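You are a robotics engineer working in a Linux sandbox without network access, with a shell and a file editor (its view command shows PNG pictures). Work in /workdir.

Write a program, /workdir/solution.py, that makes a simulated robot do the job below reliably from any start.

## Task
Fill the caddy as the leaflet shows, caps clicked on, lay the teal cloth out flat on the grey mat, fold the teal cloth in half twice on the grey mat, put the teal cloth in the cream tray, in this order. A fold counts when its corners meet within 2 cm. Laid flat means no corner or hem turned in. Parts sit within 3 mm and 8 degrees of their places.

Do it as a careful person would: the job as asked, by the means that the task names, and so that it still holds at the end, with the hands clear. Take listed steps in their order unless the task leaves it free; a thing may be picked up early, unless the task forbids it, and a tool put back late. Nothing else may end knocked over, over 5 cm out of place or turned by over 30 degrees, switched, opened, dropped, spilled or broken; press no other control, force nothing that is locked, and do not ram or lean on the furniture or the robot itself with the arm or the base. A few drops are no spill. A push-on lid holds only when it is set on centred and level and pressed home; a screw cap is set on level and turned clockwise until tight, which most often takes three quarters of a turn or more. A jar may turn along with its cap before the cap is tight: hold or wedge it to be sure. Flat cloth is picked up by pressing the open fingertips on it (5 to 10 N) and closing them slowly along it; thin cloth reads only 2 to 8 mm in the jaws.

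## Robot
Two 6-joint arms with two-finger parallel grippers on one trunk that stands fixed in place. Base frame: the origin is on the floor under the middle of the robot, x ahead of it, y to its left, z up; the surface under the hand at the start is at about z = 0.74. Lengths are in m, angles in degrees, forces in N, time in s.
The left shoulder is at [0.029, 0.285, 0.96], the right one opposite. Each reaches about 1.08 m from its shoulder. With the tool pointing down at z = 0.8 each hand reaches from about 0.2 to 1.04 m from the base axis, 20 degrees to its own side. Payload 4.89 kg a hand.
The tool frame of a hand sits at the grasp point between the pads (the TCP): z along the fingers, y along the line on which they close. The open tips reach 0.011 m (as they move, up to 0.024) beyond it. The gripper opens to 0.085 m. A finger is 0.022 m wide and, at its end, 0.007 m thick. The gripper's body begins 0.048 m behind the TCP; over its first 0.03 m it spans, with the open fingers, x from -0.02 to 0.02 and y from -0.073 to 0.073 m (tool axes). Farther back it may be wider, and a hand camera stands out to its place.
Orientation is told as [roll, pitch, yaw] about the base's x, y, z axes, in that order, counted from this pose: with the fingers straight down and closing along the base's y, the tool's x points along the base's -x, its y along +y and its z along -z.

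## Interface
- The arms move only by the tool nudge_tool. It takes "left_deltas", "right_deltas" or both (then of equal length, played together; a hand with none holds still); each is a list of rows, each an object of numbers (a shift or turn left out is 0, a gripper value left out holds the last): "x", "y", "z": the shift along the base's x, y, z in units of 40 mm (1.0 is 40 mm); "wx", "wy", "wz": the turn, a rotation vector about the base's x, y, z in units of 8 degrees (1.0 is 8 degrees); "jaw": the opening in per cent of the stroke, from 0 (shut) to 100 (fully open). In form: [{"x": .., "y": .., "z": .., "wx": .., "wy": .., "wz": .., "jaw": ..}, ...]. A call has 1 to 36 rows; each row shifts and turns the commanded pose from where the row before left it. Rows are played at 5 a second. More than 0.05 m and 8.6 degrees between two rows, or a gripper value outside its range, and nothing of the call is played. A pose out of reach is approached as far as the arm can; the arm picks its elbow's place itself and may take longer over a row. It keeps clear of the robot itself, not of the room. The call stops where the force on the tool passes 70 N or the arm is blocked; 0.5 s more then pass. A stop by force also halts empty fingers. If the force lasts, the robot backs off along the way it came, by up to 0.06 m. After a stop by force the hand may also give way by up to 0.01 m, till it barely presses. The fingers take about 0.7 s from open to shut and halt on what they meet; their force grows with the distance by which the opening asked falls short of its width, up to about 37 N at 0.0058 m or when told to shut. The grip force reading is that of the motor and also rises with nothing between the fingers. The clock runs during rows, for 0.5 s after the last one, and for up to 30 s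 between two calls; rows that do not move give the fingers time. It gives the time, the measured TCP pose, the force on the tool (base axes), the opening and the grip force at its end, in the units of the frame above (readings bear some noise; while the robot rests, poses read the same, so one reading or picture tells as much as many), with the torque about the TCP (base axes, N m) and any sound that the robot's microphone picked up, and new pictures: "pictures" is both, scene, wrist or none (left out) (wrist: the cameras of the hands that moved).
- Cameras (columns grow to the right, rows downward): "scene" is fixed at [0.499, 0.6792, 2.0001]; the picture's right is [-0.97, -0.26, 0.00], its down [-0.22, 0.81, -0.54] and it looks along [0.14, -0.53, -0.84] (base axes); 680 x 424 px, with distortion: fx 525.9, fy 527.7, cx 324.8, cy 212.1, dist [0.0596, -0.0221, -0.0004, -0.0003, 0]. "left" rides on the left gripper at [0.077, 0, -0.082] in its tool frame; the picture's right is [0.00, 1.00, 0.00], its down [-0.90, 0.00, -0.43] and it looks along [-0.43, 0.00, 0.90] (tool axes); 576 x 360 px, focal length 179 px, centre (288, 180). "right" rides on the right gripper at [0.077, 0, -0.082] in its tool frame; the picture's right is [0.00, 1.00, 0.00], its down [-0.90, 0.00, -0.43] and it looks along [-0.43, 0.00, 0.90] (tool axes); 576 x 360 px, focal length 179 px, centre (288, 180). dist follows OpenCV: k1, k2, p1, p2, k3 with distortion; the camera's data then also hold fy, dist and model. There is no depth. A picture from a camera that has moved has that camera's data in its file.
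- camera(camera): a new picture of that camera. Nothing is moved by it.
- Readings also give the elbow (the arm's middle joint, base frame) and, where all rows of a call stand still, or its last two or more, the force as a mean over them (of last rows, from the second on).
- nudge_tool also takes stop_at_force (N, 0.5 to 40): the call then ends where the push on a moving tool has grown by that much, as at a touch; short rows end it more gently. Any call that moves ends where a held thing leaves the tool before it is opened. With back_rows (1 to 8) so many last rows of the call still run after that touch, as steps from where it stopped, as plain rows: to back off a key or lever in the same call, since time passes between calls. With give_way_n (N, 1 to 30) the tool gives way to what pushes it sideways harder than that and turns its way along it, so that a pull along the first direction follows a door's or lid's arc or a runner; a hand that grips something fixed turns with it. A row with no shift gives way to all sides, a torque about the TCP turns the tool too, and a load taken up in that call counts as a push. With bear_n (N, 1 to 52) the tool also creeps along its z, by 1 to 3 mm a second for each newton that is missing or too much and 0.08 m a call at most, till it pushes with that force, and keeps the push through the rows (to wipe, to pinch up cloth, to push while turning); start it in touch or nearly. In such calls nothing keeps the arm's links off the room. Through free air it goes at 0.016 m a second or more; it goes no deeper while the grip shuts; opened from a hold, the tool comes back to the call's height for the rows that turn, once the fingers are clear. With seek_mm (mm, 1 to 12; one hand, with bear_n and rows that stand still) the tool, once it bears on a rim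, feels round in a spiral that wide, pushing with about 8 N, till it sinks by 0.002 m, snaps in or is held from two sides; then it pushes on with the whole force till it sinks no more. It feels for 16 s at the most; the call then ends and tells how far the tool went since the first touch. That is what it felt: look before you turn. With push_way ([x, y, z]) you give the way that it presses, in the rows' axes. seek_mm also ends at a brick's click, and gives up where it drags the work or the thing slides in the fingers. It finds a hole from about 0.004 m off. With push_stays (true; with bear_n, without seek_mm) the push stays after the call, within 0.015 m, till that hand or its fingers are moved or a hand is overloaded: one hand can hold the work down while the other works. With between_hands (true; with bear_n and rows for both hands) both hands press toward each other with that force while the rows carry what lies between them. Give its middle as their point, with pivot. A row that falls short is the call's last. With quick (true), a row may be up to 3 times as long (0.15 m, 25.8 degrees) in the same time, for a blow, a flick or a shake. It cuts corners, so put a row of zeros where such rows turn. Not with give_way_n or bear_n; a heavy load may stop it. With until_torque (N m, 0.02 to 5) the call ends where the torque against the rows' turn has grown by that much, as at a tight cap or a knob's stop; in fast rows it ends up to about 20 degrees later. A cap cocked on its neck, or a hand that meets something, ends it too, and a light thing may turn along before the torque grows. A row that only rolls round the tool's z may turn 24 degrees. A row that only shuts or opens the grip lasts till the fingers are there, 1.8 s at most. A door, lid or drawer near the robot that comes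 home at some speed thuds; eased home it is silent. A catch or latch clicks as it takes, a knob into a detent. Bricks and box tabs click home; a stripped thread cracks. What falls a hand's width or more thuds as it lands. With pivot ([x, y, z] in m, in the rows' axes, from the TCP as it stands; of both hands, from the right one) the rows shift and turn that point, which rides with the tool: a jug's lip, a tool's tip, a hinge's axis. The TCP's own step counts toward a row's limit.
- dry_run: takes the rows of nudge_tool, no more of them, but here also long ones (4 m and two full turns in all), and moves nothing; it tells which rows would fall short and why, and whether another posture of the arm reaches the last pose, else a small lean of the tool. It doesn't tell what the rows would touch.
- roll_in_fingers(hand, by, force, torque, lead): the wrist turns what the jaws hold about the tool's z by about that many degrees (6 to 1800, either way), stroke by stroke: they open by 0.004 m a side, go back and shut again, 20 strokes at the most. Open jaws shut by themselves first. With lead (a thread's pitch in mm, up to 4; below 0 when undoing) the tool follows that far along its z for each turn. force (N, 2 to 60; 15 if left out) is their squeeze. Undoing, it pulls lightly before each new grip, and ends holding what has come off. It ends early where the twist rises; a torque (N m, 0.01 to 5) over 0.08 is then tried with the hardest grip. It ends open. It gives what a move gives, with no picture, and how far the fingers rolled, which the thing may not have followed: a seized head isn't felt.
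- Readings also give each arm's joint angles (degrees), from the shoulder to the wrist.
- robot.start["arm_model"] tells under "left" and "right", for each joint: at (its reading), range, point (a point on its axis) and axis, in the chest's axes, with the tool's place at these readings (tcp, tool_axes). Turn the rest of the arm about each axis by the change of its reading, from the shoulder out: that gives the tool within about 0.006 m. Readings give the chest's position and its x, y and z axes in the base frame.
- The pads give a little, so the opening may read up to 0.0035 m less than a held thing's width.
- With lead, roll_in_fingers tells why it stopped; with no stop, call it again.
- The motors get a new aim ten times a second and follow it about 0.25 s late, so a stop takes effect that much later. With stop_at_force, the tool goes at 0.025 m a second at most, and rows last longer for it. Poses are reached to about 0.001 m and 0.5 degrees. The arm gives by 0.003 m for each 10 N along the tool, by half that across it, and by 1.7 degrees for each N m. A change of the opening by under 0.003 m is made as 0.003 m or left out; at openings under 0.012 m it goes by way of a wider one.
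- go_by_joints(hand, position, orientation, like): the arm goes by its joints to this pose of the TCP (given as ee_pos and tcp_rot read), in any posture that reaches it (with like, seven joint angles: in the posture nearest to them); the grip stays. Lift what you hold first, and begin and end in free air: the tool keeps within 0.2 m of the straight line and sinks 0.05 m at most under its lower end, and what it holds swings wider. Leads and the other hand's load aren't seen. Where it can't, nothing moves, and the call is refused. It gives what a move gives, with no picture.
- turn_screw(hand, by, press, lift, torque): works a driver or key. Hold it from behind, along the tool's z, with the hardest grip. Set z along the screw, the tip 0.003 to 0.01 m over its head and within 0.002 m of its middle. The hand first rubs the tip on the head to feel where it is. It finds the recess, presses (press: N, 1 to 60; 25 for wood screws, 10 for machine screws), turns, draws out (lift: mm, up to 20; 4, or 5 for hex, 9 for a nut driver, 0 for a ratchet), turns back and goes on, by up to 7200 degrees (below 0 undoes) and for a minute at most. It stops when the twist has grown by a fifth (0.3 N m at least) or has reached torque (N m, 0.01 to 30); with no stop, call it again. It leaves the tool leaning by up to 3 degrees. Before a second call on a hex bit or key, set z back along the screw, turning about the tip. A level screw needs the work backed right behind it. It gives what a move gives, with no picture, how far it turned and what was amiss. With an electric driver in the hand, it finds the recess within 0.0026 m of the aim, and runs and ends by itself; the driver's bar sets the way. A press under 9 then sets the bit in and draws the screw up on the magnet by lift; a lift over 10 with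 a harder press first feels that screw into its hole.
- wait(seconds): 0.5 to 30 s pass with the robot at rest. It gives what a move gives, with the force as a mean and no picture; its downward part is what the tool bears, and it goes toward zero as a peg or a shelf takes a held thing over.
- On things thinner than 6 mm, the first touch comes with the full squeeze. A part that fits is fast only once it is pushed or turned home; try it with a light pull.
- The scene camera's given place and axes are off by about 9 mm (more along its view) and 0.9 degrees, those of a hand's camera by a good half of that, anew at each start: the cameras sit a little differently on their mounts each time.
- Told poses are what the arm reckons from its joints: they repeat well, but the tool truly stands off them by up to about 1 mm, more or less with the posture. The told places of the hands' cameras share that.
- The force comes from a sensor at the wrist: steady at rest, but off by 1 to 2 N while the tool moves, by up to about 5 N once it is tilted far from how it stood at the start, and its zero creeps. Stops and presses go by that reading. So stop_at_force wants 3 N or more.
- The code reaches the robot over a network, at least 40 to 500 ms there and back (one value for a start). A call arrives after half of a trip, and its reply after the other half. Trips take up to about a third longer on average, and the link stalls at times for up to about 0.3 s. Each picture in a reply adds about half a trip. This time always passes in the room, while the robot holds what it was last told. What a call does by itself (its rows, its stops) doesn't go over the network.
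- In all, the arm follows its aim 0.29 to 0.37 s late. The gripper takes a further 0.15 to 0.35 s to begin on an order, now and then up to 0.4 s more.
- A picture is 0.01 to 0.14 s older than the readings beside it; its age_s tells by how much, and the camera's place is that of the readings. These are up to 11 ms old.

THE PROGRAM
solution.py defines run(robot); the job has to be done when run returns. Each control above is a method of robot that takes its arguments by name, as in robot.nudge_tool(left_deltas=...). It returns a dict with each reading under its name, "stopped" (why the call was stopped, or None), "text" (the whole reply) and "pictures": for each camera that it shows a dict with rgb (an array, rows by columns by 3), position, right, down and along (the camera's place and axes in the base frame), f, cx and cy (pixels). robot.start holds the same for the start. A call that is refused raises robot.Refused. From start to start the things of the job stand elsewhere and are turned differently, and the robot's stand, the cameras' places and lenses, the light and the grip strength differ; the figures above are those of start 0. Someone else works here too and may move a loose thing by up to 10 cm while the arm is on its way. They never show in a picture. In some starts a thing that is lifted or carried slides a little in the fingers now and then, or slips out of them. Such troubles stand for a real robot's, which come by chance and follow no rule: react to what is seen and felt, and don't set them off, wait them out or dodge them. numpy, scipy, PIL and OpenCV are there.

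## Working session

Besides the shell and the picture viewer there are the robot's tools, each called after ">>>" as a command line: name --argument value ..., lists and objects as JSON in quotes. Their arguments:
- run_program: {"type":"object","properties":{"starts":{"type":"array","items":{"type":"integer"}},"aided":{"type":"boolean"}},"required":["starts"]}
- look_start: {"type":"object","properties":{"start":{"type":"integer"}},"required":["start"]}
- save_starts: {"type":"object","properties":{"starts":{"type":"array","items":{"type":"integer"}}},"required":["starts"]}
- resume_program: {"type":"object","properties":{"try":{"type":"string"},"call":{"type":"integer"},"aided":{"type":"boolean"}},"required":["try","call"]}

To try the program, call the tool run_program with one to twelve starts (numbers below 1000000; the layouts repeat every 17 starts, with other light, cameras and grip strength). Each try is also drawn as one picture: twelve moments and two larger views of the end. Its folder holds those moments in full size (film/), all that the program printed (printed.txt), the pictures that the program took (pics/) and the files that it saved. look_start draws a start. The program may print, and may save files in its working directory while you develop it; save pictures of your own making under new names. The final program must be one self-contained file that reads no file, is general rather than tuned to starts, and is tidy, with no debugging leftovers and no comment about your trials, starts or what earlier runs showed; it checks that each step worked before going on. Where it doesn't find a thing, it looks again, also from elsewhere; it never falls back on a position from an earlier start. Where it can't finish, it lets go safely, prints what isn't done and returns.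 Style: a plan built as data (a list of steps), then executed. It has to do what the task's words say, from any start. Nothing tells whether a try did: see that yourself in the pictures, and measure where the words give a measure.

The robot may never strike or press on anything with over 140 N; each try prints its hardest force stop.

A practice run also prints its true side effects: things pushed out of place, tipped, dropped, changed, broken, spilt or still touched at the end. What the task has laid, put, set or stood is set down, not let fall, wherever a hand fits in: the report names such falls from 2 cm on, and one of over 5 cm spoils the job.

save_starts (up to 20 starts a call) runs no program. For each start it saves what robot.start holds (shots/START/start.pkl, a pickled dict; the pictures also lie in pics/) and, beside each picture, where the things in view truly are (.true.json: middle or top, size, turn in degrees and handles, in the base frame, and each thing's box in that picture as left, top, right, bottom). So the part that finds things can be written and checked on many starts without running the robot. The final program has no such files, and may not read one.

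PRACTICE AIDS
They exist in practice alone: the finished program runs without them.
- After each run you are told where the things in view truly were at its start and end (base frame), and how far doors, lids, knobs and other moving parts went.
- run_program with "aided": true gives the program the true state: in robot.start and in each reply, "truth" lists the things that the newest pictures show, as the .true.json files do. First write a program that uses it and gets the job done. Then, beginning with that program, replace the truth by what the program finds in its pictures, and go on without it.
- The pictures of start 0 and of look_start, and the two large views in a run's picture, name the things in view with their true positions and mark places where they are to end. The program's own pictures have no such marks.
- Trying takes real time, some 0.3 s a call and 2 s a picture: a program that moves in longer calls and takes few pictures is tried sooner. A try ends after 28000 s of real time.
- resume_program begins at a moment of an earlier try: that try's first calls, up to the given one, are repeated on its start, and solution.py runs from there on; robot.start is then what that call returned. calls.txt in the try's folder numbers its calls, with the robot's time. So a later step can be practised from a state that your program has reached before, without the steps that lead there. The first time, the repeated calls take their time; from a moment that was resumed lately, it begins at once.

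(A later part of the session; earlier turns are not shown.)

```bash
cd /workdir; cat dev/d_parts.py dev/f_caddy.py
```

```text
# ---------------------------------------------------------------- finding the caddy and its parts

# A part is round. Its bands run from the top down, in mm: (colour, upper height, radius, lower height, radius).
# grip is the height at which the finger tips take it, and socket the colour of its place in the caddy.
Part = namedtuple("Part", "name socket radius height grip bands")


def part(name, socket, grip, *bands):
    return Part(name, socket, max(max(b[2], b[4]) for b in bands) / 1000, bands[0][1] / 1000, grip / 1000, bands)


def bottle(name, colour, radius, height):
    return part(name, colour, height - 38, ("pale", height, 7, height - 13, 7),
                (colour, height - 13, radius - 3, height - 15.5, radius), (colour, height - 15.5, radius, 36, radius),
                ("pale", 36, radius, 15, radius), (colour, 15, radius, 0, radius))


def cap(colour, radius):
    return part(colour + " cap", colour, 4, (colour, 20, radius, 0, radius))


BOTTLES = {"green": bottle("lens polish bottle", "green", 13, 65), "red": bottle("alcohol bottle", "red", 15, 73),
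           "blue": bottle("screen spray bottle", "blue", 17, 83)}
CAPS = {"green": cap("green", 11), "red": cap("red", 13), "blue": cap("blue", 15)}
TOOLS = [
    part("putty pot", "pale", 22, ("pale", 42, 16, 35, 16), ("pale", 35, 16, 32, 19), ("pale", 32, 19, 0, 19)),
    part("air blower", "orange", 23, (None, 82, 2, 54, 4), ("orange", 54, 11, 40, 21), ("orange", 40, 21, 0, 21)),
    part("swab tube", "yellow", 28, ("pale", 54, 11.5, 47, 11.5), ("yellow", 47, 11.5, 44, 14),
         ("yellow", 44, 14, 37, 14), ("pale", 37, 14, 16, 14), ("yellow", 16, 14, 0, 14)),
    part("lens brush", "purple", 24, (None, 69, 8, 62, 10), (None, 62, 10, 42, 7.5), ("purple", 42, 9, 39, 11),
         ("purple", 39, 11, 0, 11))]
PARTS = [*BOTTLES.values(), *CAPS.values(), *TOOLS]

# Sockets by colour: the place in the caddy's own axes and the radius of the coloured rim.
SOCKETS = {"pale": (-0.028, -0.079, 0.0225), "purple": (-0.028, -0.027, 0.0145), "orange": (-0.028, 0.027, 0.0245),
           "yellow": (-0.028, 0.081, 0.0175), "green": (0.028, -0.06, 0.0165), "red": (0.028, 0.0, 0.0185),
           "blue": (0.028, 0.06, 0.0205)}
CADDY_HALF = np.array([0.058, 0.108])
RIM_Z, SOCKET_FLOOR_Z = TABLE_Z + 0.02, TABLE_Z + 0.004


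class Caddy(namedtuple("Caddy", "centre yaw")):
    def socket(self, colour):
        x, y, _ = SOCKETS[colour]
        return self.centre + x * heading(self.yaw) + y * heading(self.yaw + 90)

    def covers(self, xy, margin=0.0):
        local = (xy - self.centre) @ frame(self.yaw)
        return np.all(np.abs(local) < CADDY_HALF + margin, -1)


def overhead(views, grid, colour, z):
    """A colour's likeness on the level z, averaged over the views that see each cell."""
    total, count = 0.0, 0.0
    for view in views:
        pixels = grid.pixels(view, z)
        seen = view.sees(pixels)
        total, count = total + view.sample(pixels, view.colour(colour)) * seen, count + seen
    return (total / np.maximum(count, 1)).astype(np.float32)


def ring_mean(image, grid, inner, outer):
    reach = int(outer / grid.cell) + 1
    radius = np.hypot(*np.mgrid[-reach:reach + 1, -reach:reach + 1]) * grid.cell
    kernel = ((radius >= inner) & (radius <= outer)).astype(np.float32)
    return cv2.filter2D(image, -1, kernel / kernel.sum(), borderType=cv2.BORDER_CONSTANT)


def find_table(views, mat):
    """The outline of the table top: the rectangle around the wood that joins the mat."""
    grid = Grid(mat.centre - [0.6, 1.0], mat.centre + [0.6, 1.0], 0.005)
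    wood = cv2.morphologyEx((overhead(views, grid, "wood", TABLE_Z) > 0.5).astype(np.uint8), cv2.MORPH_OPEN, disc(2))
    labels, _ = ndimage.label(wood | (np.abs(grid.xy - mat.centre).max(-1) < MAT_SIDE / 2 + 0.02))
    top = (labels == labels[tuple(grid.index(mat.centre).astype(int))]) & (wood > 0)
    local = (grid.xy[top] - mat.centre) @ frame(mat.yaw)
    return Table(mat, *np.percentile(local, [0.2, 99.8], axis=0))


class Table(namedtuple("Table", "mat low high")):
    def covers(self, xy, margin=0.0):
        local = (xy - self.mat.centre) @ frame(self.mat.yaw)
        return np.all((local > self.low - margin) & (local < self.high + margin), -1)


def find_caddy(views, grid):
    """The caddy, roughly: where the rims of all colours stand in their pattern."""
    rims = {}
    for colour, (_, _, radius) in SOCKETS.items():
        image = overhead(views, grid, colour, RIM_Z)
        rims[colour] = (ring_mean(image, grid, radius - 0.003, radius + 0.002)
                        - ring_mean(image, grid, radius + 0.004, radius + 0.008))
    found = []
    for yaw in np.arange(-180, 180, 3.0):
        origin = Caddy(np.zeros(2), yaw)
        score = sum(ndimage.shift(rim, -np.round(origin.socket(colour) / grid.cell), order=0)
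                    for colour, rim in rims.items()) / len(rims)
        found.append((score.max(), yaw, grid.best(score)))
    score, yaw, centre = max(found, key=lambda f: f[0])
    find_caddy.score = score  #DEV
    return Caddy(centre, yaw) if score > 0.13 else None


def fit_caddy(view, caddy):
    """The caddy's exact place from the rims in a close view; None if they aren't about where they were."""
    angles = np.arange(0, 360, 7.5)
    spokes = np.column_stack([np.cos(np.radians(angles)), np.sin(np.radians(angles))])
    bright = view.rgb.max(2)
    values = np.r_[caddy.centre, caddy.yaw]
    for reach, tolerance in ((0.007, 0.0015), (0.003, 0.0005), (0.0025, 0.0003)):
        now, steps, marks = Caddy(values[:2], values[2]), np.linspace(-reach, reach, 29), {}
        for colour, (_, _, radius) in SOCKETS.items():
            def pixels(offset):
                points = now.socket(colour) + spokes[:, None] * (radius + steps + offset)[:, None]
                return view.project(lifted(points, RIM_Z))
            middle = pixels(0)
            ridge = view.sample(middle, bright) - np.maximum(*(view.sample(pixels(o), bright) for o in (-0.003, 0.003)))
            ridge = ridge * (view.sample(middle, view.colour(colour)) > 0.3) * view.sees(middle)
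            weight = np.clip(ridge - 0.5 * ridge.max(1, keepdims=True), 0, None) + 1e-9
            points = now.socket(colour) + spokes * (radius + weight @ steps / weight.sum(1))[:, None]
            marks[colour] = points[ridge.max(1) > 15]

        def misfit(v):
            return np.concatenate([np.linalg.norm(points - Caddy(v[:2], v[2]).socket(colour), axis=1) - SOCKETS[colour][2]
                                   for colour, points in marks.items()])

        if sum(map(len, marks.values())) < 40:
            return None
        fit = least_squares(misfit, values, loss="cauchy", f_scale=tolerance, x_scale=[0.001, 0.001, 1])
        values = fit.x
    fit_caddy.fit = fit; fit_caddy.marks = marks  #DEV
    return Caddy(values[:2], values[2]) if np.sum(np.abs(fit.fun) < 0.0007) >= 45 else None


def draw_part(view, thing, foot):
    """How the part would look standing there: the picture's window, its colours in it, and the rim around it."""
    box = np.array(np.meshgrid([-1, 1], [-1, 1], [0, 1])).reshape(3, -1).T
    corners = view.project(foot + box * [thing.radius + 0.007, thing.radius + 0.007, thing.height])
    low, high = np.floor(corners.min(0)).astype(int), np.ceil(corners.max(0)).astype(int)
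    if np.any(high - low > 260):
        return None
    fine = (np.stack(np.meshgrid(np.arange(2 * (high[0] - low[0])), np.arange(2 * (high[1] - low[1]))), -1) - 0.5) / 2
    rays = view.rays(low + fine)
    slope = (rays[..., :2] / np.minimum(rays[..., 2:], -1e-3)).astype(np.float32)
    free, nearest, layers = np.ones(fine.shape[:2], bool), np.inf, {}
    for colour, top, top_radius, bottom, bottom_radius in thing.bands:
        gap = np.inf
        for share in np.linspace(0, 1, int(top - bottom) // 2 + 2):
            z = foot[2] + (top + share * (bottom - top)) / 1000
            offset = slope * np.float32(z - view.origin[2]) + (view.origin[:2] - foot[:2]).astype(np.float32)
            gap = np.minimum(gap, np.hypot(offset[..., 0], offset[..., 1])
                             - np.float32(top_radius + share * (bottom_radius - top_radius)) / 1000)
        if colour:
            layers[colour] = layers.get(colour, False) | (free & (gap < 0))
        free, nearest = free & (gap >= 0), np.minimum(nearest, gap)

    def shrink(mask):
        return cv2.resize(mask.astype(np.float32), tuple(high - low), interpolation=cv2.INTER_AREA)

    return low, {colour: shrink(mask) for colour, mask in layers.items()}, shrink(nearest < 0.005)


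def match_part(view, thing, foot, reach):
    """Shifts the part's drawing by up to reach pixels to where it fits best: the new foot and the fit, 0 to 1."""
    drawn = draw_part(view, thing, foot)
    if drawn is None:
        return foot, None
    low, layers, near = drawn
    window = np.stack(np.meshgrid(np.arange(-reach, near.shape[1] + reach), np.arange(-reach, near.shape[0] + reach)), -1)
    seen = view.sample(window + low, view.clear)
    body = sum(layers.values())
    if cv2.matchTemplate(seen, body, cv2.TM_CCORR)[reach, reach] < 0.6 * body.sum():
        return foot, None
    score, weights = 0.0, 0.0
    for colour, layer in layers.items():
        image = view.sample(window + low, view.colour(colour)) * seen
        region = near if colour != "pale" or len(layers) == 1 else body
        weight = np.sqrt(layer.sum()) * (0.7 if colour == "pale" else 1.0)
        both = cv2.matchTemplate(image, layer, cv2.TM_CCORR)
        either = cv2.matchTemplate(image, region, cv2.TM_CCORR) + cv2.matchTemplate(seen, layer, cv2.TM_CCORR)
        score, weights = score + weight * 2 * both / (either + 1), weights + weight
    score = score / weights
    if list(layers) == ["pale"]:
        outline = cv2.morphologyEx(body, cv2.MORPH_GRADIENT, disc(1))
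        edges = view.sample(window + low, view.colour("edge"))
        score = score * (0.3 + 0.7 * cv2.matchTemplate(edges, outline, cv2.TM_CCORR) / outline.sum())
    row, column = np.unravel_index(np.argmax(score), score.shape)
    shift = np.array([column, row], float) - reach
    for axis, line, k in ((0, score[row], column), (1, score[:, column], row)):
        if 0 < k < 2 * reach:
            shift[axis] += 0.5 * (line[k - 1] - line[k + 1]) / min(line[k - 1] - 2 * line[k] + line[k + 1], -1e-9)
    level = foot + 0.7 * thing.height * UP
    return at(view.on_plane(view.project(level) + shift, level[2]), foot[2]), float(score.max())


def fit_part(view, thing, foot, reach=8):
    for pixels in (reach, 2, 1):
        foot, quality = match_part(view, thing, foot, pixels)
        if quality is None:
            return foot, 0.0
    return foot, quality


def find_part(views, grid, thing, allowed):
    """The place, among the allowed cells, that looks most like the part standing on the table, and how much so."""
    coloured = [band for band in thing.bands if band[0]]
    score = 0.0
    for colour in dict.fromkeys(band[0] for band in coloured):
        _, top, _, _, radius = next(band for band in coloured if band[0] == colour)
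        image = overhead(views, grid, colour, TABLE_Z + top / 1000)
        score = score + (ring_mean(image, grid, 0, radius / 1000)
                         - 0.7 * ring_mean(image, grid, radius / 1000 + 0.004, radius / 1000 + 0.01))
    score, found = score * allowed, []
    for _ in range(4):
        xy = grid.best(score)
        score[np.linalg.norm(grid.xy - xy, axis=-1) < 0.015] = 0
        fits = [fit for fit in (match_part(view, thing, at(xy, TABLE_Z), 3) for view in views) if fit[1] is not None]
        if fits:
            quality = np.array([q for _, q in fits])
            found.append((quality.sum() / (len(fits) + 0.15), np.median([foot[:2] for foot, _ in fits], 0)))
    return max(found, key=lambda f: f[0])[::-1] if found else (None, 0.0)


# ---------------------------------------------------------------- filling the caddy

WORKER = "right"
CAMERA_BEHIND = 0.077
JAW_ROOM = 0.016
CAP_OVERLAP = 0.013
TRIES = 5


def survey(place, wanted, wide=False):
    """Looks over the caddy's end of the table and notes where the caddy and the loose parts stand."""
    rounds = [((-0.02, -0.24, 0.97), (-0.02, -0.48, 0.97)), ((-0.12, -0.36, 0.93), (0.04, -0.38, 0.99)),
              ((-0.06, -0.06, 0.99), (-0.06, -0.58, 0.99))]
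    grid, views = place.grid(0.002), []
    grid = Grid(grid.low, (grid.xy[-1, -1, 0], place.spot(0, 0.3)[1]), grid.cell)
    for number, spots in enumerate(rounds):
        views += [place.look_from(WORKER, place.hover(WORKER, place.spot(x, y), z)) for x, y, z in spots]
        if wide and number == 0:
            continue
        if place.caddy is None:
            place.caddy = find_caddy(views, grid)
        if place.caddy is None:
            continue
        allowed = place.table.covers(grid.xy) & ~place.caddy.covers(grid.xy)
        for thing in PARTS:
            if thing not in place.placed:
                xy, quality = find_part(views, grid, thing, allowed)
                note('survey', thing.name, xy, round(quality, 2))  #DEV
                if quality > 0.45:
                    place.standing[thing] = xy
        if wanted is None or wanted in place.standing:
            return
    raise Failed(f"the {wanted.name if place.caddy and wanted else 'caddy'} is not to be seen")


def pitched(yaw, pitch):
    return down(yaw, pitch * heading(yaw))


def look_down_on(place, xy, yaw, z, gap=STROKE):
    """A picture with the camera right over the point, or as near to that as the arm reaches."""
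    for offset in (CAMERA_BEHIND, 0.05, 0.02):
        pose = Pose(at(xy + offset * heading(yaw), z), down(yaw), gap)
        if place.rig.reaches(WORKER, pose.position, pose.axes):
            return place.look_from(WORKER, pose, z)
    return place.look_from(WORKER, place.hover(WORKER, xy, z, yaw, gap), z)


def measure_caddy(place):
    for _ in range(3):
        if place.caddy is None:
            survey(place, None)
        view = look_down_on(place, place.caddy.centre - [0.02, 0.0], 0.0, 0.89)
        place.caddy = fit_caddy(view, place.caddy)
        if place.caddy:
            return view
    raise Failed("the caddy's sockets can't be made out")


def widest_above(thing, height):
    radii = [max(r1, r2) / 1000 for _, top, r1, _, r2 in thing.bands if top / 1000 > height]
    return max(radii, default=None)


def grasp_yaw(place, thing, xy, pitch):
    """The turn of the hand that keeps the fingers and their links farthest from the part's neighbours."""
    half = thing.radius + JAW_ROOM / 2
    boxes = [(thing.grip - 0.004, (0.012, half + 0.014)), (thing.grip + 0.034, (0.02, half + 0.032))]
    others = [(other, spot, 0.0) for other, spot in place.standing.items() if other != thing]
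    others += [(other, place.caddy.socket(other.socket), z - TABLE_Z) for other, z in place.placed.items()]

    def room(yaw):
        least = 0.015
        for height, size in boxes:
            behind = np.array([(height - thing.grip) * np.tan(np.radians(pitch)), 0.0])
            circles = [(spot, widest_above(other, height - raised)) for other, spot, raised in others]
            if height < RIM_Z - TABLE_Z:
                circles += [(place.caddy.socket(colour), rim + 0.002) for colour, (_, _, rim) in SOCKETS.items()]
            for spot, radius in circles:
                if radius:
                    outside = np.abs((spot - xy) @ frame(yaw) + behind) - size
                    least = min(least, np.linalg.norm(np.maximum(outside, 0)) + min(outside.max(), 0) - radius)
        return least - 2e-5 * abs(yaw)

    return max(np.arange(-90, 91, 7.5), key=room)


def pick_up(place, thing, pitch):
    """Takes the part from the table. Gives the TCP's height over the part's foot, or None if it isn't in the hand."""
    rig = place.rig
    if thing not in place.standing:
        survey(place, thing)
    xy = place.standing[thing]
    yaw, gap = grasp_yaw(place, thing, xy, pitch), 2 * thing.radius + JAW_ROOM
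    foot, quality = fit_part(look_down_on(place, xy, yaw, 0.885, gap), thing, at(xy, TABLE_Z), 14)
    note('pick', thing.name, yaw, foot, round(quality, 2))  #DEV
    if quality < 0.62:
        del place.standing[thing]
        return None
    place.standing[thing] = foot[:2]

    axes = pitched(yaw, pitch)
    tips = foot + (thing.grip + 0.011 * np.sin(np.radians(pitch))) * UP
    grasp = tips - tip_reach(2 * thing.radius) * axes[:, 2]
    if thing.height > 0.03:
        grasp[:2] -= 0.006 * np.tan(np.radians(pitch)) * heading(yaw) * -1
    rig.go(WORKER, Pose(at(grasp, 0.885), axes), Pose(grasp + (thing.height - thing.grip + 0.012) * UP), still=1)
    seen, quality = fit_part(rig.look(WORKER), thing, foot, 6)
    note('hover', (seen - foot) * 1000, round(quality, 2))  #DEV
    if quality < 0.5 or dist(seen, foot) > 0.005 or not rig.go(WORKER, Pose(grasp), step=0.01, stop_at_force=6):
        rig.go(WORKER, Pose(at(rig.position(WORKER), 0.885)))
        return None
    rig.go(WORKER, Pose(grasp), still=1)
    rig.set_gap(**{WORKER: 2 * thing.radius - 0.008})
    height = rig.position(WORKER)[2] - TABLE_Z
    offset = axes.T @ (foot - grasp)
    del place.standing[thing]
    if holds(place, thing):
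        rig.go(WORKER, Pose(grasp + 0.02 * UP), step=0.01)
        rig.go(WORKER, Pose(at(grasp, 0.865 + height)))
    if holds(place, thing):
        return offset
    rig.set_gap(**{WORKER: gap})
    rig.go(WORKER, Pose(at(grasp, TRAVEL_Z)))
    return None


def holds(place, thing):
    return -0.0055 < place.rig.gap(WORKER) - 2 * thing.radius < 0.003


def pitch_for(place, thing):
    """How far the fingers must point forward for the arm to reach the part's place in the caddy."""
    xy = place.caddy.socket(thing.socket)
    for pitch in (0, 5, 10, 15, 20):
        if place.rig.reaches(WORKER, at(xy + [0.004, 0], 0.89 + thing.grip), pitched(place.caddy.yaw, pitch)):
            break
    return pitch


def let_go(place, thing):
    rig = place.rig
    rig.set_gap(**{WORKER: 2 * thing.radius + 0.009})
    here = rig.position(WORKER)
    rig.go(WORKER, Pose(here + (thing.height - thing.grip + 0.01) * UP), step=0.015)
    rig.go(WORKER, Pose(at(here, 0.89)))


def set_in_socket(place, thing):
    rig = place.rig
    for _ in range(TRIES):
        pitch = pitch_for(place, thing)
        offset = pick_up(place, thing, pitch)
        if offset is None:
            continue
        axes = pitched(place.caddy.yaw, pitch)

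        def over(z):
            return at(place.caddy.socket(thing.socket), z) - axes @ offset

        rig.go(WORKER, Pose(over(0.865), axes), still=1)
        view = rig.look(WORKER)
        caddy = fit_caddy(view, place.caddy)
        note('caddy', caddy, 'inhand', fit_part(view, thing, rig.position(WORKER) + rig.axes(WORKER) @ offset, 6), rig.position(WORKER) + rig.axes(WORKER) @ offset)  #DEV
        rig.go(WORKER, Pose(over(RIM_Z + 0.012)), still=1)
        rig.go(WORKER, Pose(over(RIM_Z + 0.008), axes), still=1)
        rig.go(WORKER, Pose(over(SOCKET_FLOOR_Z - 0.004)), step=0.003, stop_at_force=4)
        note('seat', (rig.position(WORKER) - over(SOCKET_FLOOR_Z)) * 1000)  #DEV
        let_go(place, thing)
        place.placed[thing] = SOCKET_FLOOR_Z
        view = measure_caddy(place)
        foot, quality = fit_part(view, thing, at(place.caddy.socket(thing.socket), SOCKET_FLOOR_Z), 4)
        note('placed', thing.name, (foot[:2] - place.caddy.socket(thing.socket)) * 1000, round(quality, 2), place.caddy)  #DEV
        return
    raise Failed(f"the {thing.name} can't be put in")


def put_cap_on(place, colour):
    rig, thing, host = place.rig, CAPS[colour], BOTTLES[colour]
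    seat = SOCKET_FLOOR_Z + host.height - CAP_OVERLAP
    for _ in range(TRIES):
        pitch = pitch_for(place, host)
        xy = place.caddy.socket(colour)
        neck, quality = fit_part(look_down_on(place, xy, 0.0, 0.885), host, at(xy, SOCKET_FLOOR_Z), 4)
        note('neck', (neck[:2] - xy) * 1000, quality)  #DEV
        offset = pick_up(place, thing, pitch)
        if offset is None:
            continue
        axes = pitched(place.caddy.yaw, pitch)

        def over(z):
            return at(neck, z) - axes @ offset

        rig.go(WORKER, Pose(over(0.865), axes), still=1)
        view = rig.look(WORKER)
        note('inhand', fit_part(view, thing, rig.position(WORKER) + rig.axes(WORKER) @ offset, 6), rig.position(WORKER) + rig.axes(WORKER) @ offset)  #DEV
        rig.go(WORKER, Pose(over(seat + CAP_OVERLAP + 0.01)), still=1)
        rig.go(WORKER, Pose(over(seat + CAP_OVERLAP + 0.006), axes), still=1)
        rig.go(WORKER, Pose(over(seat - 0.004)), step=0.002, stop_at_force=4)
        note('touch', (rig.position(WORKER) - over(seat)) * 1000)  #DEV
        for force in (10, 18, 28):
            rig.play({WORKER: [{}] * 5}, bear_n=force, push_way=[0, 0, -1])
            note('press', force, (rig.position(WORKER) - over(seat)) * 1000)  #DEV
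        rig.go(WORKER, Pose(rig.position(WORKER) + 0.008 * UP), step=0.003)
        let_go(place, thing)
        place.placed[thing] = seat
        view = measure_caddy(place)
        return
    raise Failed(f"the {thing.name} can't be put on")
```

```bash
cd /workdir; cat dev/x_f1.py dev/x_f2.py dev/x_f3.py dev/x_caddy.py calls.py sheet.py lg.sh; ls runs; ls runs/025_start3 runs/025_start3/*/ | head -80; nproc; free -g
```

```text
def run(robot):
    place=resume(robot,'008_start7'); rig=place.rig
    c=cloth_truth(place)[:,:2]
    rig.move(**{h:place.travel(h,place.hover(h,place.spot(-.05,.2*SIDE[h]),.92)) for h in HANDS})
    side=unit(c[1]-c[2]); out=-across(side); ang=bearing(out)
    mid=(c[1]+c[2])/2-out*.137; w=.25
    pinch2(place,{h:mid+side*w/2*SIDE[h] for h in HANDS},{h:ang-90*SIDE[h] for h in HANDS},.04)
    rig.move(.02,**pair(place,mid,ang,w,.17),still=2)
    ang=50; way=heading(ang); end=place.spot(0,0)-way*.065
    rig.move(.02,**pair(place,end+way*.16,ang,w,.165),still=2)
    rig.move(.015,**pair(place,end+way*.015,ang,w,.03,tilt=20)); rig.move(.01,**pair(place,end,ang,w,.008,tilt=30),still=1)
    rig.set_gap(left=.025,right=.025)
    rig.move(.015,**{h:Pose(rig.position(h)-.06*rig.axes(h)[:,2]) for h in HANDS})
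    o=overview(place,'fold')
    mid,a,b,ang=rect(o); note(mid,a,b,ang); side=heading(ang+90); S=25
    spots={'left':mid+side*(edge_at(o,mid,side)-.004-.011*np.cos(np.radians(S))),'right':mid-side*(edge_at(o,mid,-side)-.018)}
    w=dist(*spots.values()); mid=sum(spots.values())/2
    rig.move(**{h:place.travel(h,place.hover(h,mid+side*.15*SIDE[h],.92,ang-90*SIDE[h])) for h in HANDS})
    pinch2(place,spots,{h:ang-90*SIDE[h] for h in HANDS},.046,8,{h:-side*SIDE[h]*S for h in HANDS})
    handpics(place,'pin')
    rig.move(.02,**pair(place,mid,ang,w,.17,S),still=2); scenepic(place,'hang')
    ang=0; way=heading(ang); end=place.spot(0,0)-way*.1
    rig.move(.02,**pair(place,end+way*.16,ang,w,.16,S),still=2)
    rig.move(.015,**pair(place,end+way*.015,ang,w,.03,S)); rig.move(.01,**pair(place,end,ang,w,.012,S),still=1)
    rig.set_gap(left=.03,right=.03)
    rig.move(.015,**{h:Pose(rig.position(h)-.06*rig.axes(h)[:,2]) for h in HANDS})
    overview(place,'fold')
def run(robot):
    place=resume(robot,'008_start7'); rig=place.rig
    o=overview(place,'before')
    (cx,cy),(a,b),ang=cv2.minAreaRect((o.points*1000).astype(np.float32)); mid=np.array([cx,cy])/1000
    if a<b: a,b,ang=b,a,ang+90
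    ang=wrap(ang,180); note(mid,a,b,ang); w=b/1000-.04; side=heading(ang+90); S=20
    rig.move(**{h:place.travel(h,place.hover(h,mid+side*.15*SIDE[h],.92,ang-90*SIDE[h])) for h in HANDS})
    pinch2(place,{h:mid+side*w/2*SIDE[h] for h in HANDS},{h:ang-90*SIDE[h] for h in HANDS},.046,8,{h:-side*SIDE[h]*S for h in HANDS})
    rig.move(.02,**pair(place,mid,ang,w,.17,S),still=2); scenepic(place,'hang')
    ang=0; way=heading(ang); end=place.spot(0,0)-way*.1
    rig.move(.02,**pair(place,end+way*.16,ang,w,.16,S),still=2)
    rig.move(.015,**pair(place,end+way*.015,ang,w,.03,S,20)); rig.move(.01,**pair(place,end,ang,w,.012,S,30),still=1)
    scenepic(place,'down')
    rig.set_gap(left=.03,right=.03)
    rig.move(.015,**{h:Pose(rig.position(h)-.06*rig.axes(h)[:,2]) for h in HANDS})
    overview(place,'fold')
def run(robot):
    place=resume(robot,'008_start7'); rig=place.rig
    mid=np.array([.7286,.0679]); ang=-39.7; side=heading(ang+90); way=heading(ang)
    for s,inner,lean,force,pl in ((.11,.02,0,8,1),(-.1,.02,4,8,1),(0.035,.02,4,16,1),(-.035,.02,0,8,0)):
        h='left'; gap=inner+.012
        pinch2(place,{h:mid+side*(.075+.012-gap/2)+way*s},{h:ang},gap,force,{h:-side*lean},.004,{h:-side*pl})
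        rig.go(h,Pose(rig.position(h)+.02*UP),step=.01,still=1)
        keep('pin',cv2.resize(np.clip(rig.look(h).raw[110:260,213:363,::-1],0,255).astype(np.uint8),(300,300)))
        note(SPY.truth['teal cloth']['own_corners'])
        rig.go(h,Pose(rig.position(h)-.028*UP+at(side*.01,0)),step=.01)
        rig.set_gap(left=.03)
        rig.go(h,Pose(rig.position(h)+.06*UP),step=.02)
    overview(place,'fold')
def run(robot):
    global CLOTHLOG; CLOTHLOG=False
    place=Workplace(robot)
    get_bearings(place)
    survey(place,None)
    measure_caddy(place)
    for t in BOTTLES.values(): set_in_socket(place,t)
    for c in CAPS: put_cap_on(place,c)
    for t in TOOLS: set_in_socket(place,t)
import pickle,sys
def load(d):
    f=open(d+'/log.pkl','rb'); L=[]
    while True:
        try: L.append(pickle.load(f))
        except Exception: break
    return L
if __name__=='__main__':
    L=load('runs/'+sys.argv[1])
    for i in range(int(sys.argv[2]),int(sys.argv[3])+1):
        n,k,r=L[i]; s=f"{i} {r.get('time','')} {n[:5]} "
        for h in ('left','right'):
            if h+'_deltas' in k: s+=f"{h[0]}{len(k[h+'_deltas'])} {r[h+'_ee_pos']} {[round(a) for a in r[h+'_tcp_rot']]} F{r[h+'_contact_force']} m{r.get(h+'_mean force',[0,0,''])[2]} g{r[h+'_finger_gap']} {r[h+'_grasp_force']} "
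        t=[x for x in r.get('truth',[]) if x['name']=='teal cloth']
        print(s,(r.get('stopped') or '')[:60],'REACH' if 'out of reach' in r['text'] else '',t[0]['own_corners'] if t else '')
import sys,glob,logs
import cv2,numpy as np
# sheet.py RUN pattern cols size [starts] : one row (or more) per start
n=int(sys.argv[1]); pat=sys.argv[2]; cols=int(sys.argv[3]); sz=int(sys.argv[4]); only=sys.argv[5:]
ims=[]; flow=pat.endswith('+'); pat=pat.rstrip('+')
for d in logs.runs(n):
    s=d.split('start')[-1]
    if only and s not in only: continue
    fs=sorted(f for p in pat.split(',') for f in glob.glob(d+'/[0-9][0-9][0-9][0-9]_'+p+'.png'))
    for f in fs:
        im=cv2.imread(f); k=sz/max(im.shape[:2]); im=cv2.resize(im,None,fx=k,fy=k,interpolation=cv2.INTER_AREA); t=np.zeros((sz,sz,3),np.uint8); t[:im.shape[0],:im.shape[1]]=im[:sz,:sz]
        cv2.putText(t,s+' '+f.split('/')[-1][:-4].lstrip('0'),(2,11),0,.4,(0,255,255)); ims.append(t)
    while len(ims)%cols and not flow: ims.append(np.zeros((sz,sz,3),np.uint8))
while len(ims)%cols: ims.append(np.zeros((sz,sz,3),np.uint8))
cv2.imwrite('v/a.png',np.vstack([np.hstack(ims[i:i+cols]) for i in range(0,len(ims),cols)]))
#!/bin/bash
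# lg.sh dir pattern width
grep -E "$2" $1/log.txt | sed 's/<_run_code//g;s/_run_code//;s/<_run_module_as_main//;s/np.float64//g;s/ nudge / /' | cut -c1-${3:-200}
002_start0
003_start0
003_start15
003_start4
003_start7
006_start1
006_start15
006_start16
006_start30
006_start40
006_start7
007_start1
007_start16
007_start7
008_start0
008_start1
008_start15
008_start16
008_start4
008_start7
009_start7
010_start7
011_start7
012_start7
013_start7
014_start7
015_start7
016_start7
017_start7
018_start7
019_start7
020_start7
021_start7
022_start7
023_start7
024_start7
025_start0
025_start1
025_start10
025_start15
025_start16
025_start2
025_start3
025_start4
025_start5
025_start6
025_start8
025_start9
runs/025_start3:
0017_heap.png
0027_trail.png
0041_trail.png
0055_triangle.png
0070_hang.png
0076_edge.png
0084_laid.png
calls.txt
film
film.png
log.pkl
log.txt
pics
printed.txt
solution.py

runs/025_start3/film/:
00_0s.png
01_14s.png
02_33s.png
03_47s.png
04_57s.png
05_78s.png
06_91s.png
07_112s.png
08_126s.png
09_146s.png
10_165s.png
11_181s.png

runs/025_start3/pics/:
000_left.json
000_left.png
000_right.json
000_right.png
000_scene.json
000_scene.png
002_left.json
002_left.png
003_right.json
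003_right.png
006_left.json
006_left.png
007_right.json
007_right.png
009_left.json
009_left.png
010_right.json
010_right.png
013_left.json
013_left.png
014_right.json
014_right.png
016_left.json
016_left.png
017_right.json
017_right.png
020_left.json
020_left.png
034_right.json
034_right.png
053_left.json
053_left.png
072_right.json
072_right.png
091_scene.json
091_scene.png
098_left.json
098_left.png
108_left.json
108_left.png
2
               total        used        free      shared  buff/cache   available
Mem:               3           0           3           0           0           3
Swap:              0           0           0
```

View /workdir/start0/pics/000_scene.png

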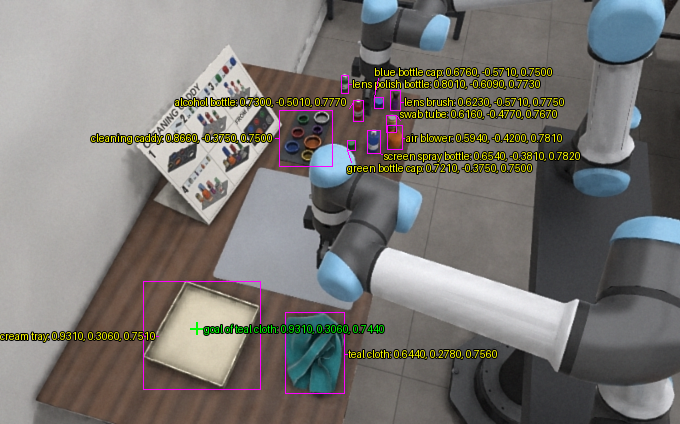

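```bash
cd /workdir; python3 sheet.py 25 'heap,triangle,hang,edge,laid' 5 300 0 2 3 5 8 15; cat runs/025_start3/printed.txt | head; cat shots/0/pics/*scene*.true.json | head -c 2500
```

```text
real 378
{"time_s": 0.0, "things": [{"name": "screen spray bottle", "centre": [0.654, -0.381, 0.782], "size": [0.034, 0.034, 0.083], "yaw": 124.0, "tilt": 0, "foot_top_z": [0.74, 0.823], "box": [367, 130, 380, 153]}, {"name": "alcohol bottle", "centre": [0.73, -0.501, 0.777], "size": [0.03, 0.03, 0.073], "yaw": -164.0, "tilt": 0, "foot_top_z": [0.74, 0.813], "box": [353, 100, 363, 121]}, {"name": "lens polish bottle", "centre": [0.801, -0.609, 0.773], "size": [0.026, 0.026, 0.065], "yaw": 133.0, "tilt": 0, "foot_top_z": [0.74, 0.805], "box": [341, 75, 348, 93]}, {"name": "swab tube", "centre": [0.616, -0.477, 0.767], "size": [0.028, 0.028, 0.054], "yaw": 176.0, "tilt": 0, "foot_top_z": [0.74, 0.794], "box": [386, 115, 396, 132]}, {"name": "air blower", "centre": [0.594, -0.42, 0.781], "size": [0.042, 0.042, 0.082], "yaw": 178.0, "tilt": 0, "foot_top_z": [0.74, 0.822], "box": [387, 125, 402, 149]}, {"name": "lens brush", "centre": [0.623, -0.571, 0.775], "size": [0.022, 0.022, 0.069], "yaw": 166.0, "tilt": 0, "foot_top_z": [0.74, 0.809], "box": [390, 90, 400, 110]}, {"name": "cleaning putty pot", "centre": [0.713, -0.299, 0.761], "size": [0.038, 0.038, 0.042], "yaw": -2.0, "tilt": 0, "foot_top_z": [0.74, 0.782]}, {"name": "blue bottle cap", "centre": [0.676, -0.571, 0.75], "size": [0.03, 0.03, 0.02], "yaw": -111.0, "tilt": 0, "foot_top_z": [0.74, 0.76], "box": [374, 97, 383, 108]}, {"name": "red bottle cap", "centre": [0.653, -0.274, 0.75], "size": [0.026, 0.026, 0.02], "yaw": -124.0, "tilt": 0, "foot_top_z": [0.74, 0.76]}, {"name": "green bottle cap", "centre": [0.721, -0.375, 0.75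], "size": [0.022, 0.022, 0.02], "yaw": 146.0, "tilt": 0, "foot_top_z": [0.74, 0.76], "box": [347, 140, 355, 150]}, {"name": "teal cloth", "centre": [0.644, 0.278, 0.756], "corners": [[0.587, 0.367, 0.769], [0.664, 0.18, 0.744], [0.742, 0.216, 0.747], [0.676, 0.373, 0.746]], "top_z": 0.791, "own_corners": [[0.587, 0.367, 0.769], [0.637, 0.315, 0.741], [0.737, 0.243, 0.741], [0.649, 0.371, 0.741]], "lies_open": 0.27, "box": [285, 312, 344, 393]}, {"name": "grey mat", "top": [0.783, -0.035, 0.742], "size": [0.38, 0.38], "yaw": -90.0}, {"name": "cream tray", "top": [0.931, 0.306, 0.744], "size": [0.2, 0.2], "yaw": -95.0}, {"name": "cleaning caddy", "centre": [0.866, -0.375, 0.75], "size": [0.216, 0.116, 0.02], "yaw": -90.0, "tilt": 0, "foot_top_z": [0.74, 0.76], "box": [279, 110, 332, 166]}, {"name": "cream tray", "centre": [0.931, 0.306, 0.751], "size": [0.21, 0.21, 0.022], "yaw": -95.0, "t
```

View /workdir/v/a.png

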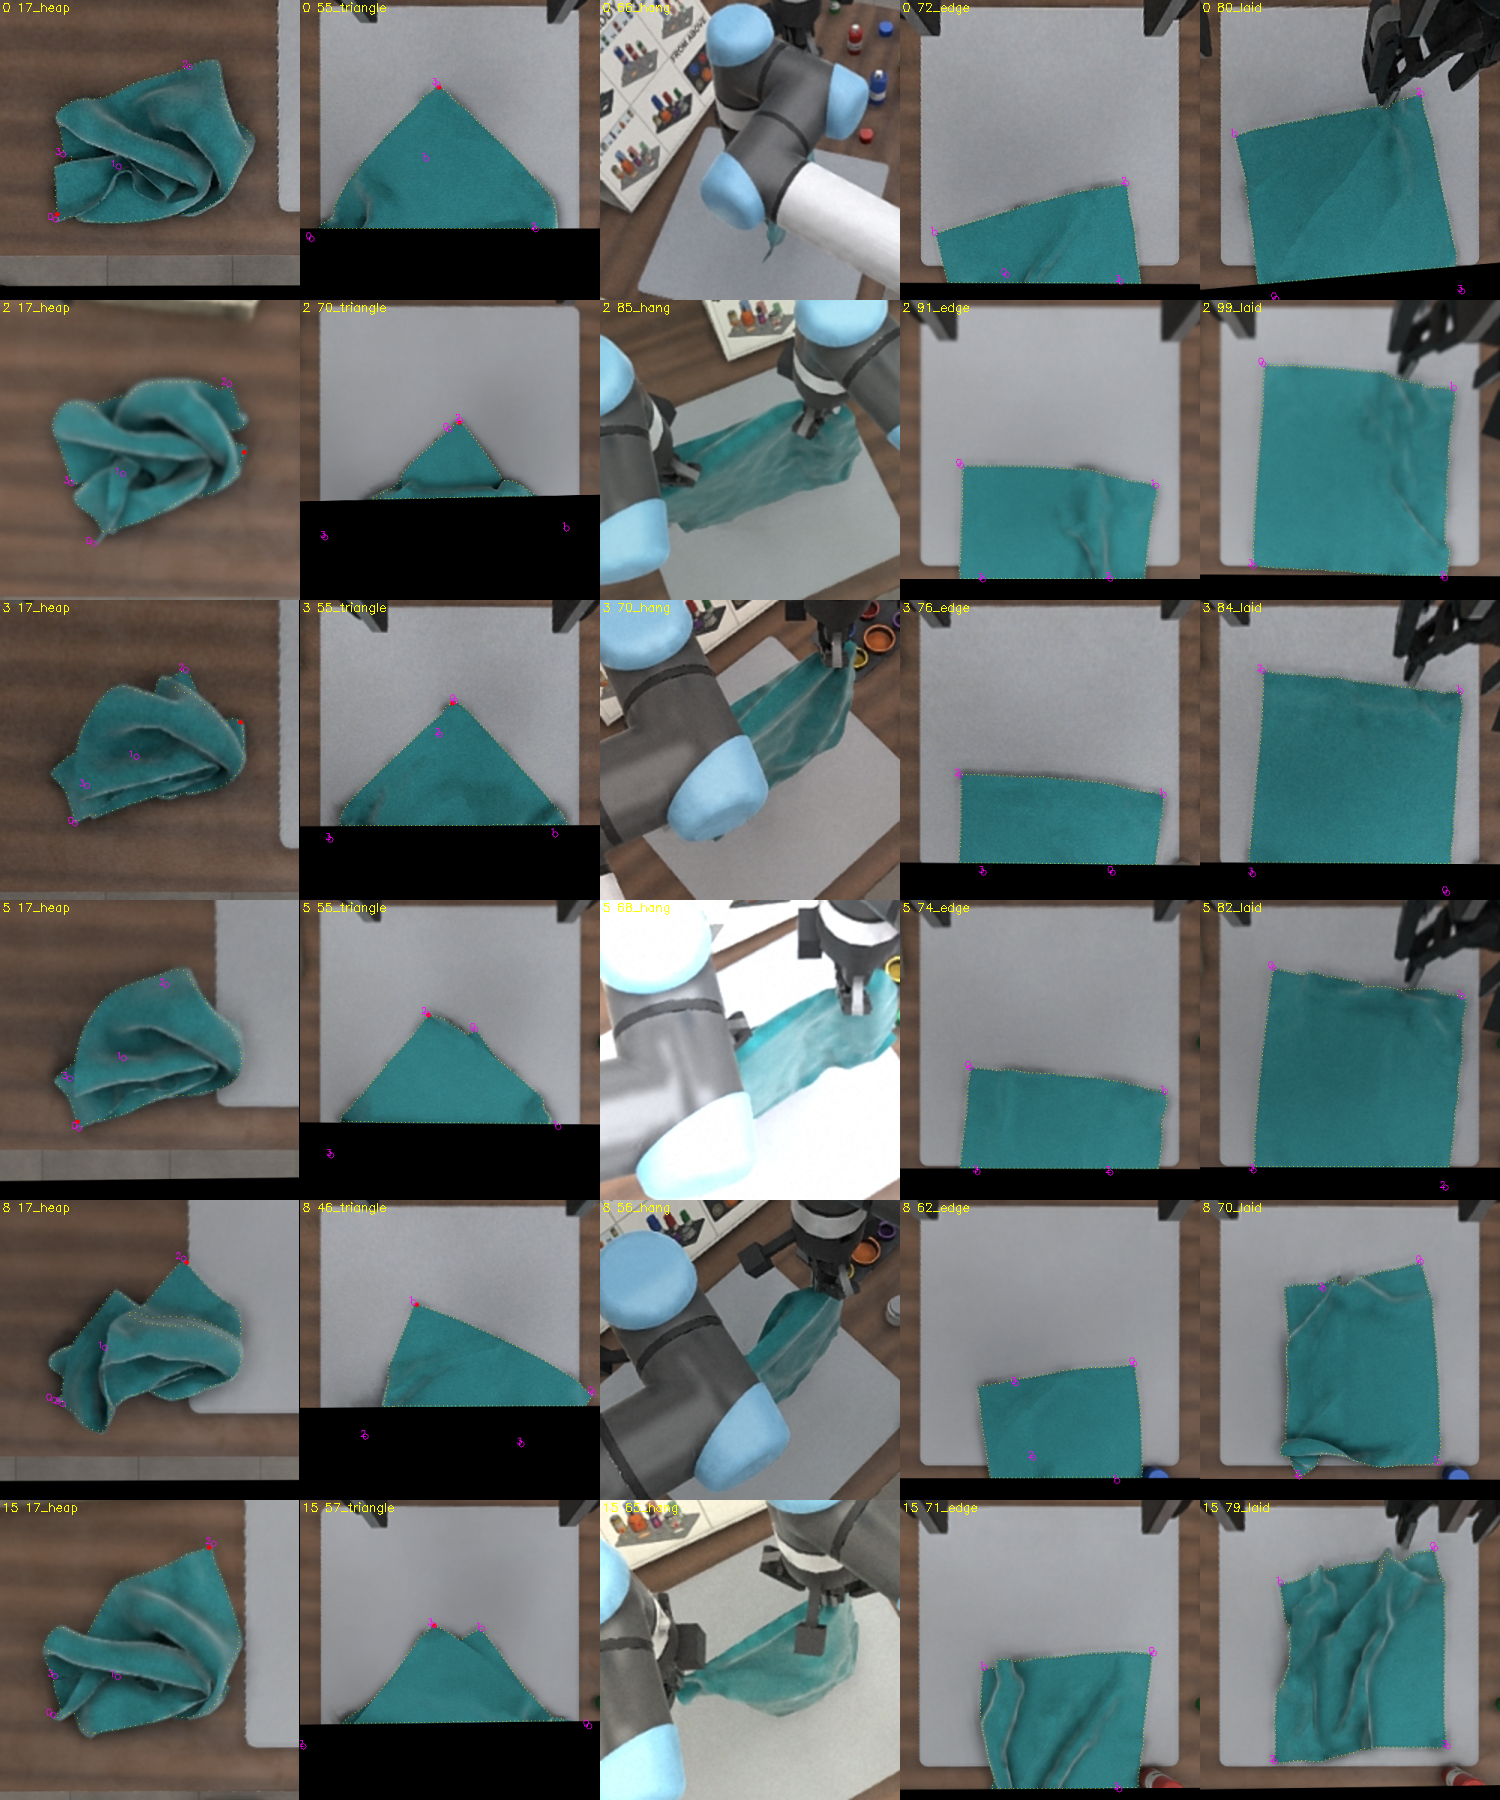

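```bash
cd /workdir; ls runs/02[0-4]_start7/*.png runs/019_start7/*.png; for r in 020 021 022 023 024; do echo $r; grep -E "^#.*(fold|before|gaps)" runs/${r}_start7/log.txt | cut -c1-200; done; cat mont.py logs.py
```

```text
runs/019_start7/0034_laid.png
runs/019_start7/film.png
runs/020_start7/0010_hang.png
runs/020_start7/0014_down.png
runs/020_start7/0019_fold.png
runs/020_start7/film.png
runs/021_start7/0004_before.png
runs/021_start7/0013_hang.png
runs/021_start7/0017_down.png
runs/021_start7/0022_fold.png
runs/021_start7/film.png
runs/022_start7/0009_pin.png
runs/022_start7/0021_pin.png
runs/022_start7/0033_pin.png
runs/022_start7/0045_pin.png
runs/022_start7/0052_fold.png
runs/022_start7/film.png
runs/023_start7/0008_pin.png
runs/023_start7/0018_pin.png
runs/023_start7/0028_pin.png
runs/023_start7/0038_pin.png
runs/023_start7/0044_fold.png
runs/023_start7/film.png
runs/024_start7/0017_fold.png
runs/024_start7/0026_pin.png
runs/024_start7/0028_hang.png
runs/024_start7/0036_fold.png
runs/024_start7/film.png
020
# 8 gaps [0.0019, 0.0025]
# 19 fold 0.0457 [[0.653, 0.201, 0.743], [0.657, 0.207, 0.77], [0.883, 0.024, 0.746], [0.868, 0.024, 0.743]] 0.5 0.77
021
# 4 before 0.0457 [[0.653, 0.201, 0.743], [0.657, 0.207, 0.77], [0.883, 0.024, 0.746], [0.868, 0.024, 0.743]] 0.5 0.77
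# 11 gaps [0.0025, 0.0037]
# 22 fold 0.0261 [[0.734, 0.057, 0.743], [0.764, 0.114, 0.743], [0.765, 0.121, 0.743], [0.764, 0.026, 0.743]] 0.29 0.771
022
# 7 gaps 0.046 8 0 [0.0025]
# 19 gaps 0.046 16 0 [0.0025]
# 31 gaps 0.046 3 0 [0.0025]
# 43 gaps 0.07 8 0 [0.0031]
# 52 fold 0.0418 [[0.652, 0.201, 0.743], [0.727, 0.19, 0.75], [0.874, 0.084, 0.743], [0.873, 0.026, 0.744]] 0.48 0.766
023
# 6 gaps 0.032 8 0 [0.0019]
# 16 gaps 0.032 8 0 [0.0019]
# 26 gaps 0.032 16 0 [0.0025]
# 36 gaps 0.032 8 0 [0.0019]
# 44 fold 0.0431 [[0.652, 0.201, 0.743], [0.695, 0.224, 0.745], [0.891, 0.049, 0.743], [0.873, 0.026, 0.744]] 0.5 0.762
024
# 8 gaps 0.04 8 0 [0.0025, 0.0025]
# 17 fold 0.0445 [[0.643, 0.199, 0.743], [0.644, 0.194, 0.763], [0.872, 0.015, 0.755], [0.871, 0.042, 0.743]] 0.51 0.767
# 24 gaps 0.046 8 0 [0.0028, 0.0019]
# 36 fold 0.0245 [[0.767, 0.121, 0.755], [0.74, 0.112, 0.743], [0.762, 0.115, 0.761], [0.744, 0.142, 0.757]] 0.28 0.768
import cv2,numpy as np,sys
def mont(ims,cols,out=None,scale=1.0,labels=None):
    ims=[cv2.imread(i) if isinstance(i,str) else i for i in ims]
    h=max(i.shape[0] for i in ims);w=max(i.shape[1] for i in ims)
    o=[]
    for k,i in enumerate(ims):
        if i.ndim==2: i=cv2.cvtColor(i.astype(np.uint8),cv2.COLOR_GRAY2BGR)
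        c=np.zeros((h,w,3),np.uint8);c[:i.shape[0],:i.shape[1]]=i
        if scale!=1: c=cv2.resize(c,None,fx=scale,fy=scale,interpolation=cv2.INTER_CUBIC if scale>1 else cv2.INTER_AREA)
        if labels: cv2.putText(c,str(labels[k]),(3,13),0,.45,(0,255,255),1)
        o.append(c)
    while len(o)%cols:o.append(o[0]*0)
    m=np.vstack([np.hstack(o[i:i+cols]) for i in range(0,len(o),cols)])
    if out: cv2.imwrite(out,m)
    return m
if __name__=='__main__':
    fs=sys.argv[4:]
    mont(fs,int(sys.argv[2]),sys.argv[1],float(sys.argv[3]),[f.split('/')[-1][:-4] for f in fs])
def tealcrop(i,size=400,pad=10):
    i=cv2.imread(i) if isinstance(i,str) else i
    h=cv2.cvtColor(i,cv2.COLOR_BGR2HSV); m=((abs(h[...,0].astype(int)-91)<12)&(h[...,1]>80)&(h[...,2]>30)).astype(np.uint8)
    m=cv2.morphologyEx(m,cv2.MORPH_OPEN,np.ones((3,3),np.uint8))
    n,l,st,c=cv2.connectedComponentsWithStats(m)
    if n<2: return cv2.resize(i,(size,size))
    k=1+np.argmax(st[1:,4]); x,y,w,hh=st[k,:4]; r=max(w,hh)//2+pad; cx,cy=x+w//2,y+hh//2
    p=cv2.copyMakeBorder(i,400,400,400,400,cv2.BORDER_CONSTANT)[cy+400-r:cy+400+r,cx+400-r:cx+400+r]
    return cv2.resize(p,(size,size),interpolation=cv2.INTER_CUBIC)
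import pickle,cv2,glob,numpy as np
def load(d):
    out=[]
    with open(d+'/log.pkl','rb') as f:
        while True:
            try: e=pickle.load(f)
            except Exception: break
            for p in (e[2].get('pictures') or {}).values():
                if 'png' in p: p['rgb']=cv2.imdecode(p.pop('png'),1)
            out.append(e)
    return out
def T(r): return {t['name']+('_top' if 'top' in t else ''):t for t in r.get('truth',[])}
def runs(n): return sorted(glob.glob(f'/workdir/runs/{n:03d}_*'),key=lambda d:int(d.split('start')[-1].split('_')[0]))
def bgr(v): return np.clip(v.rgb,0,255).astype(np.uint8)[:,:,::-1].copy()
```

```bash
cd /workdir; python3 mont.py v/a.png 3 1 runs/019_start7/0034_laid.png runs/020_start7/0019_fold.png runs/024_start7/0017_fold.png runs/024_start7/0026_pin.png runs/024_start7/0028_hang.png runs/024_start7/0036_fold.png
```

```text
(no output)
```

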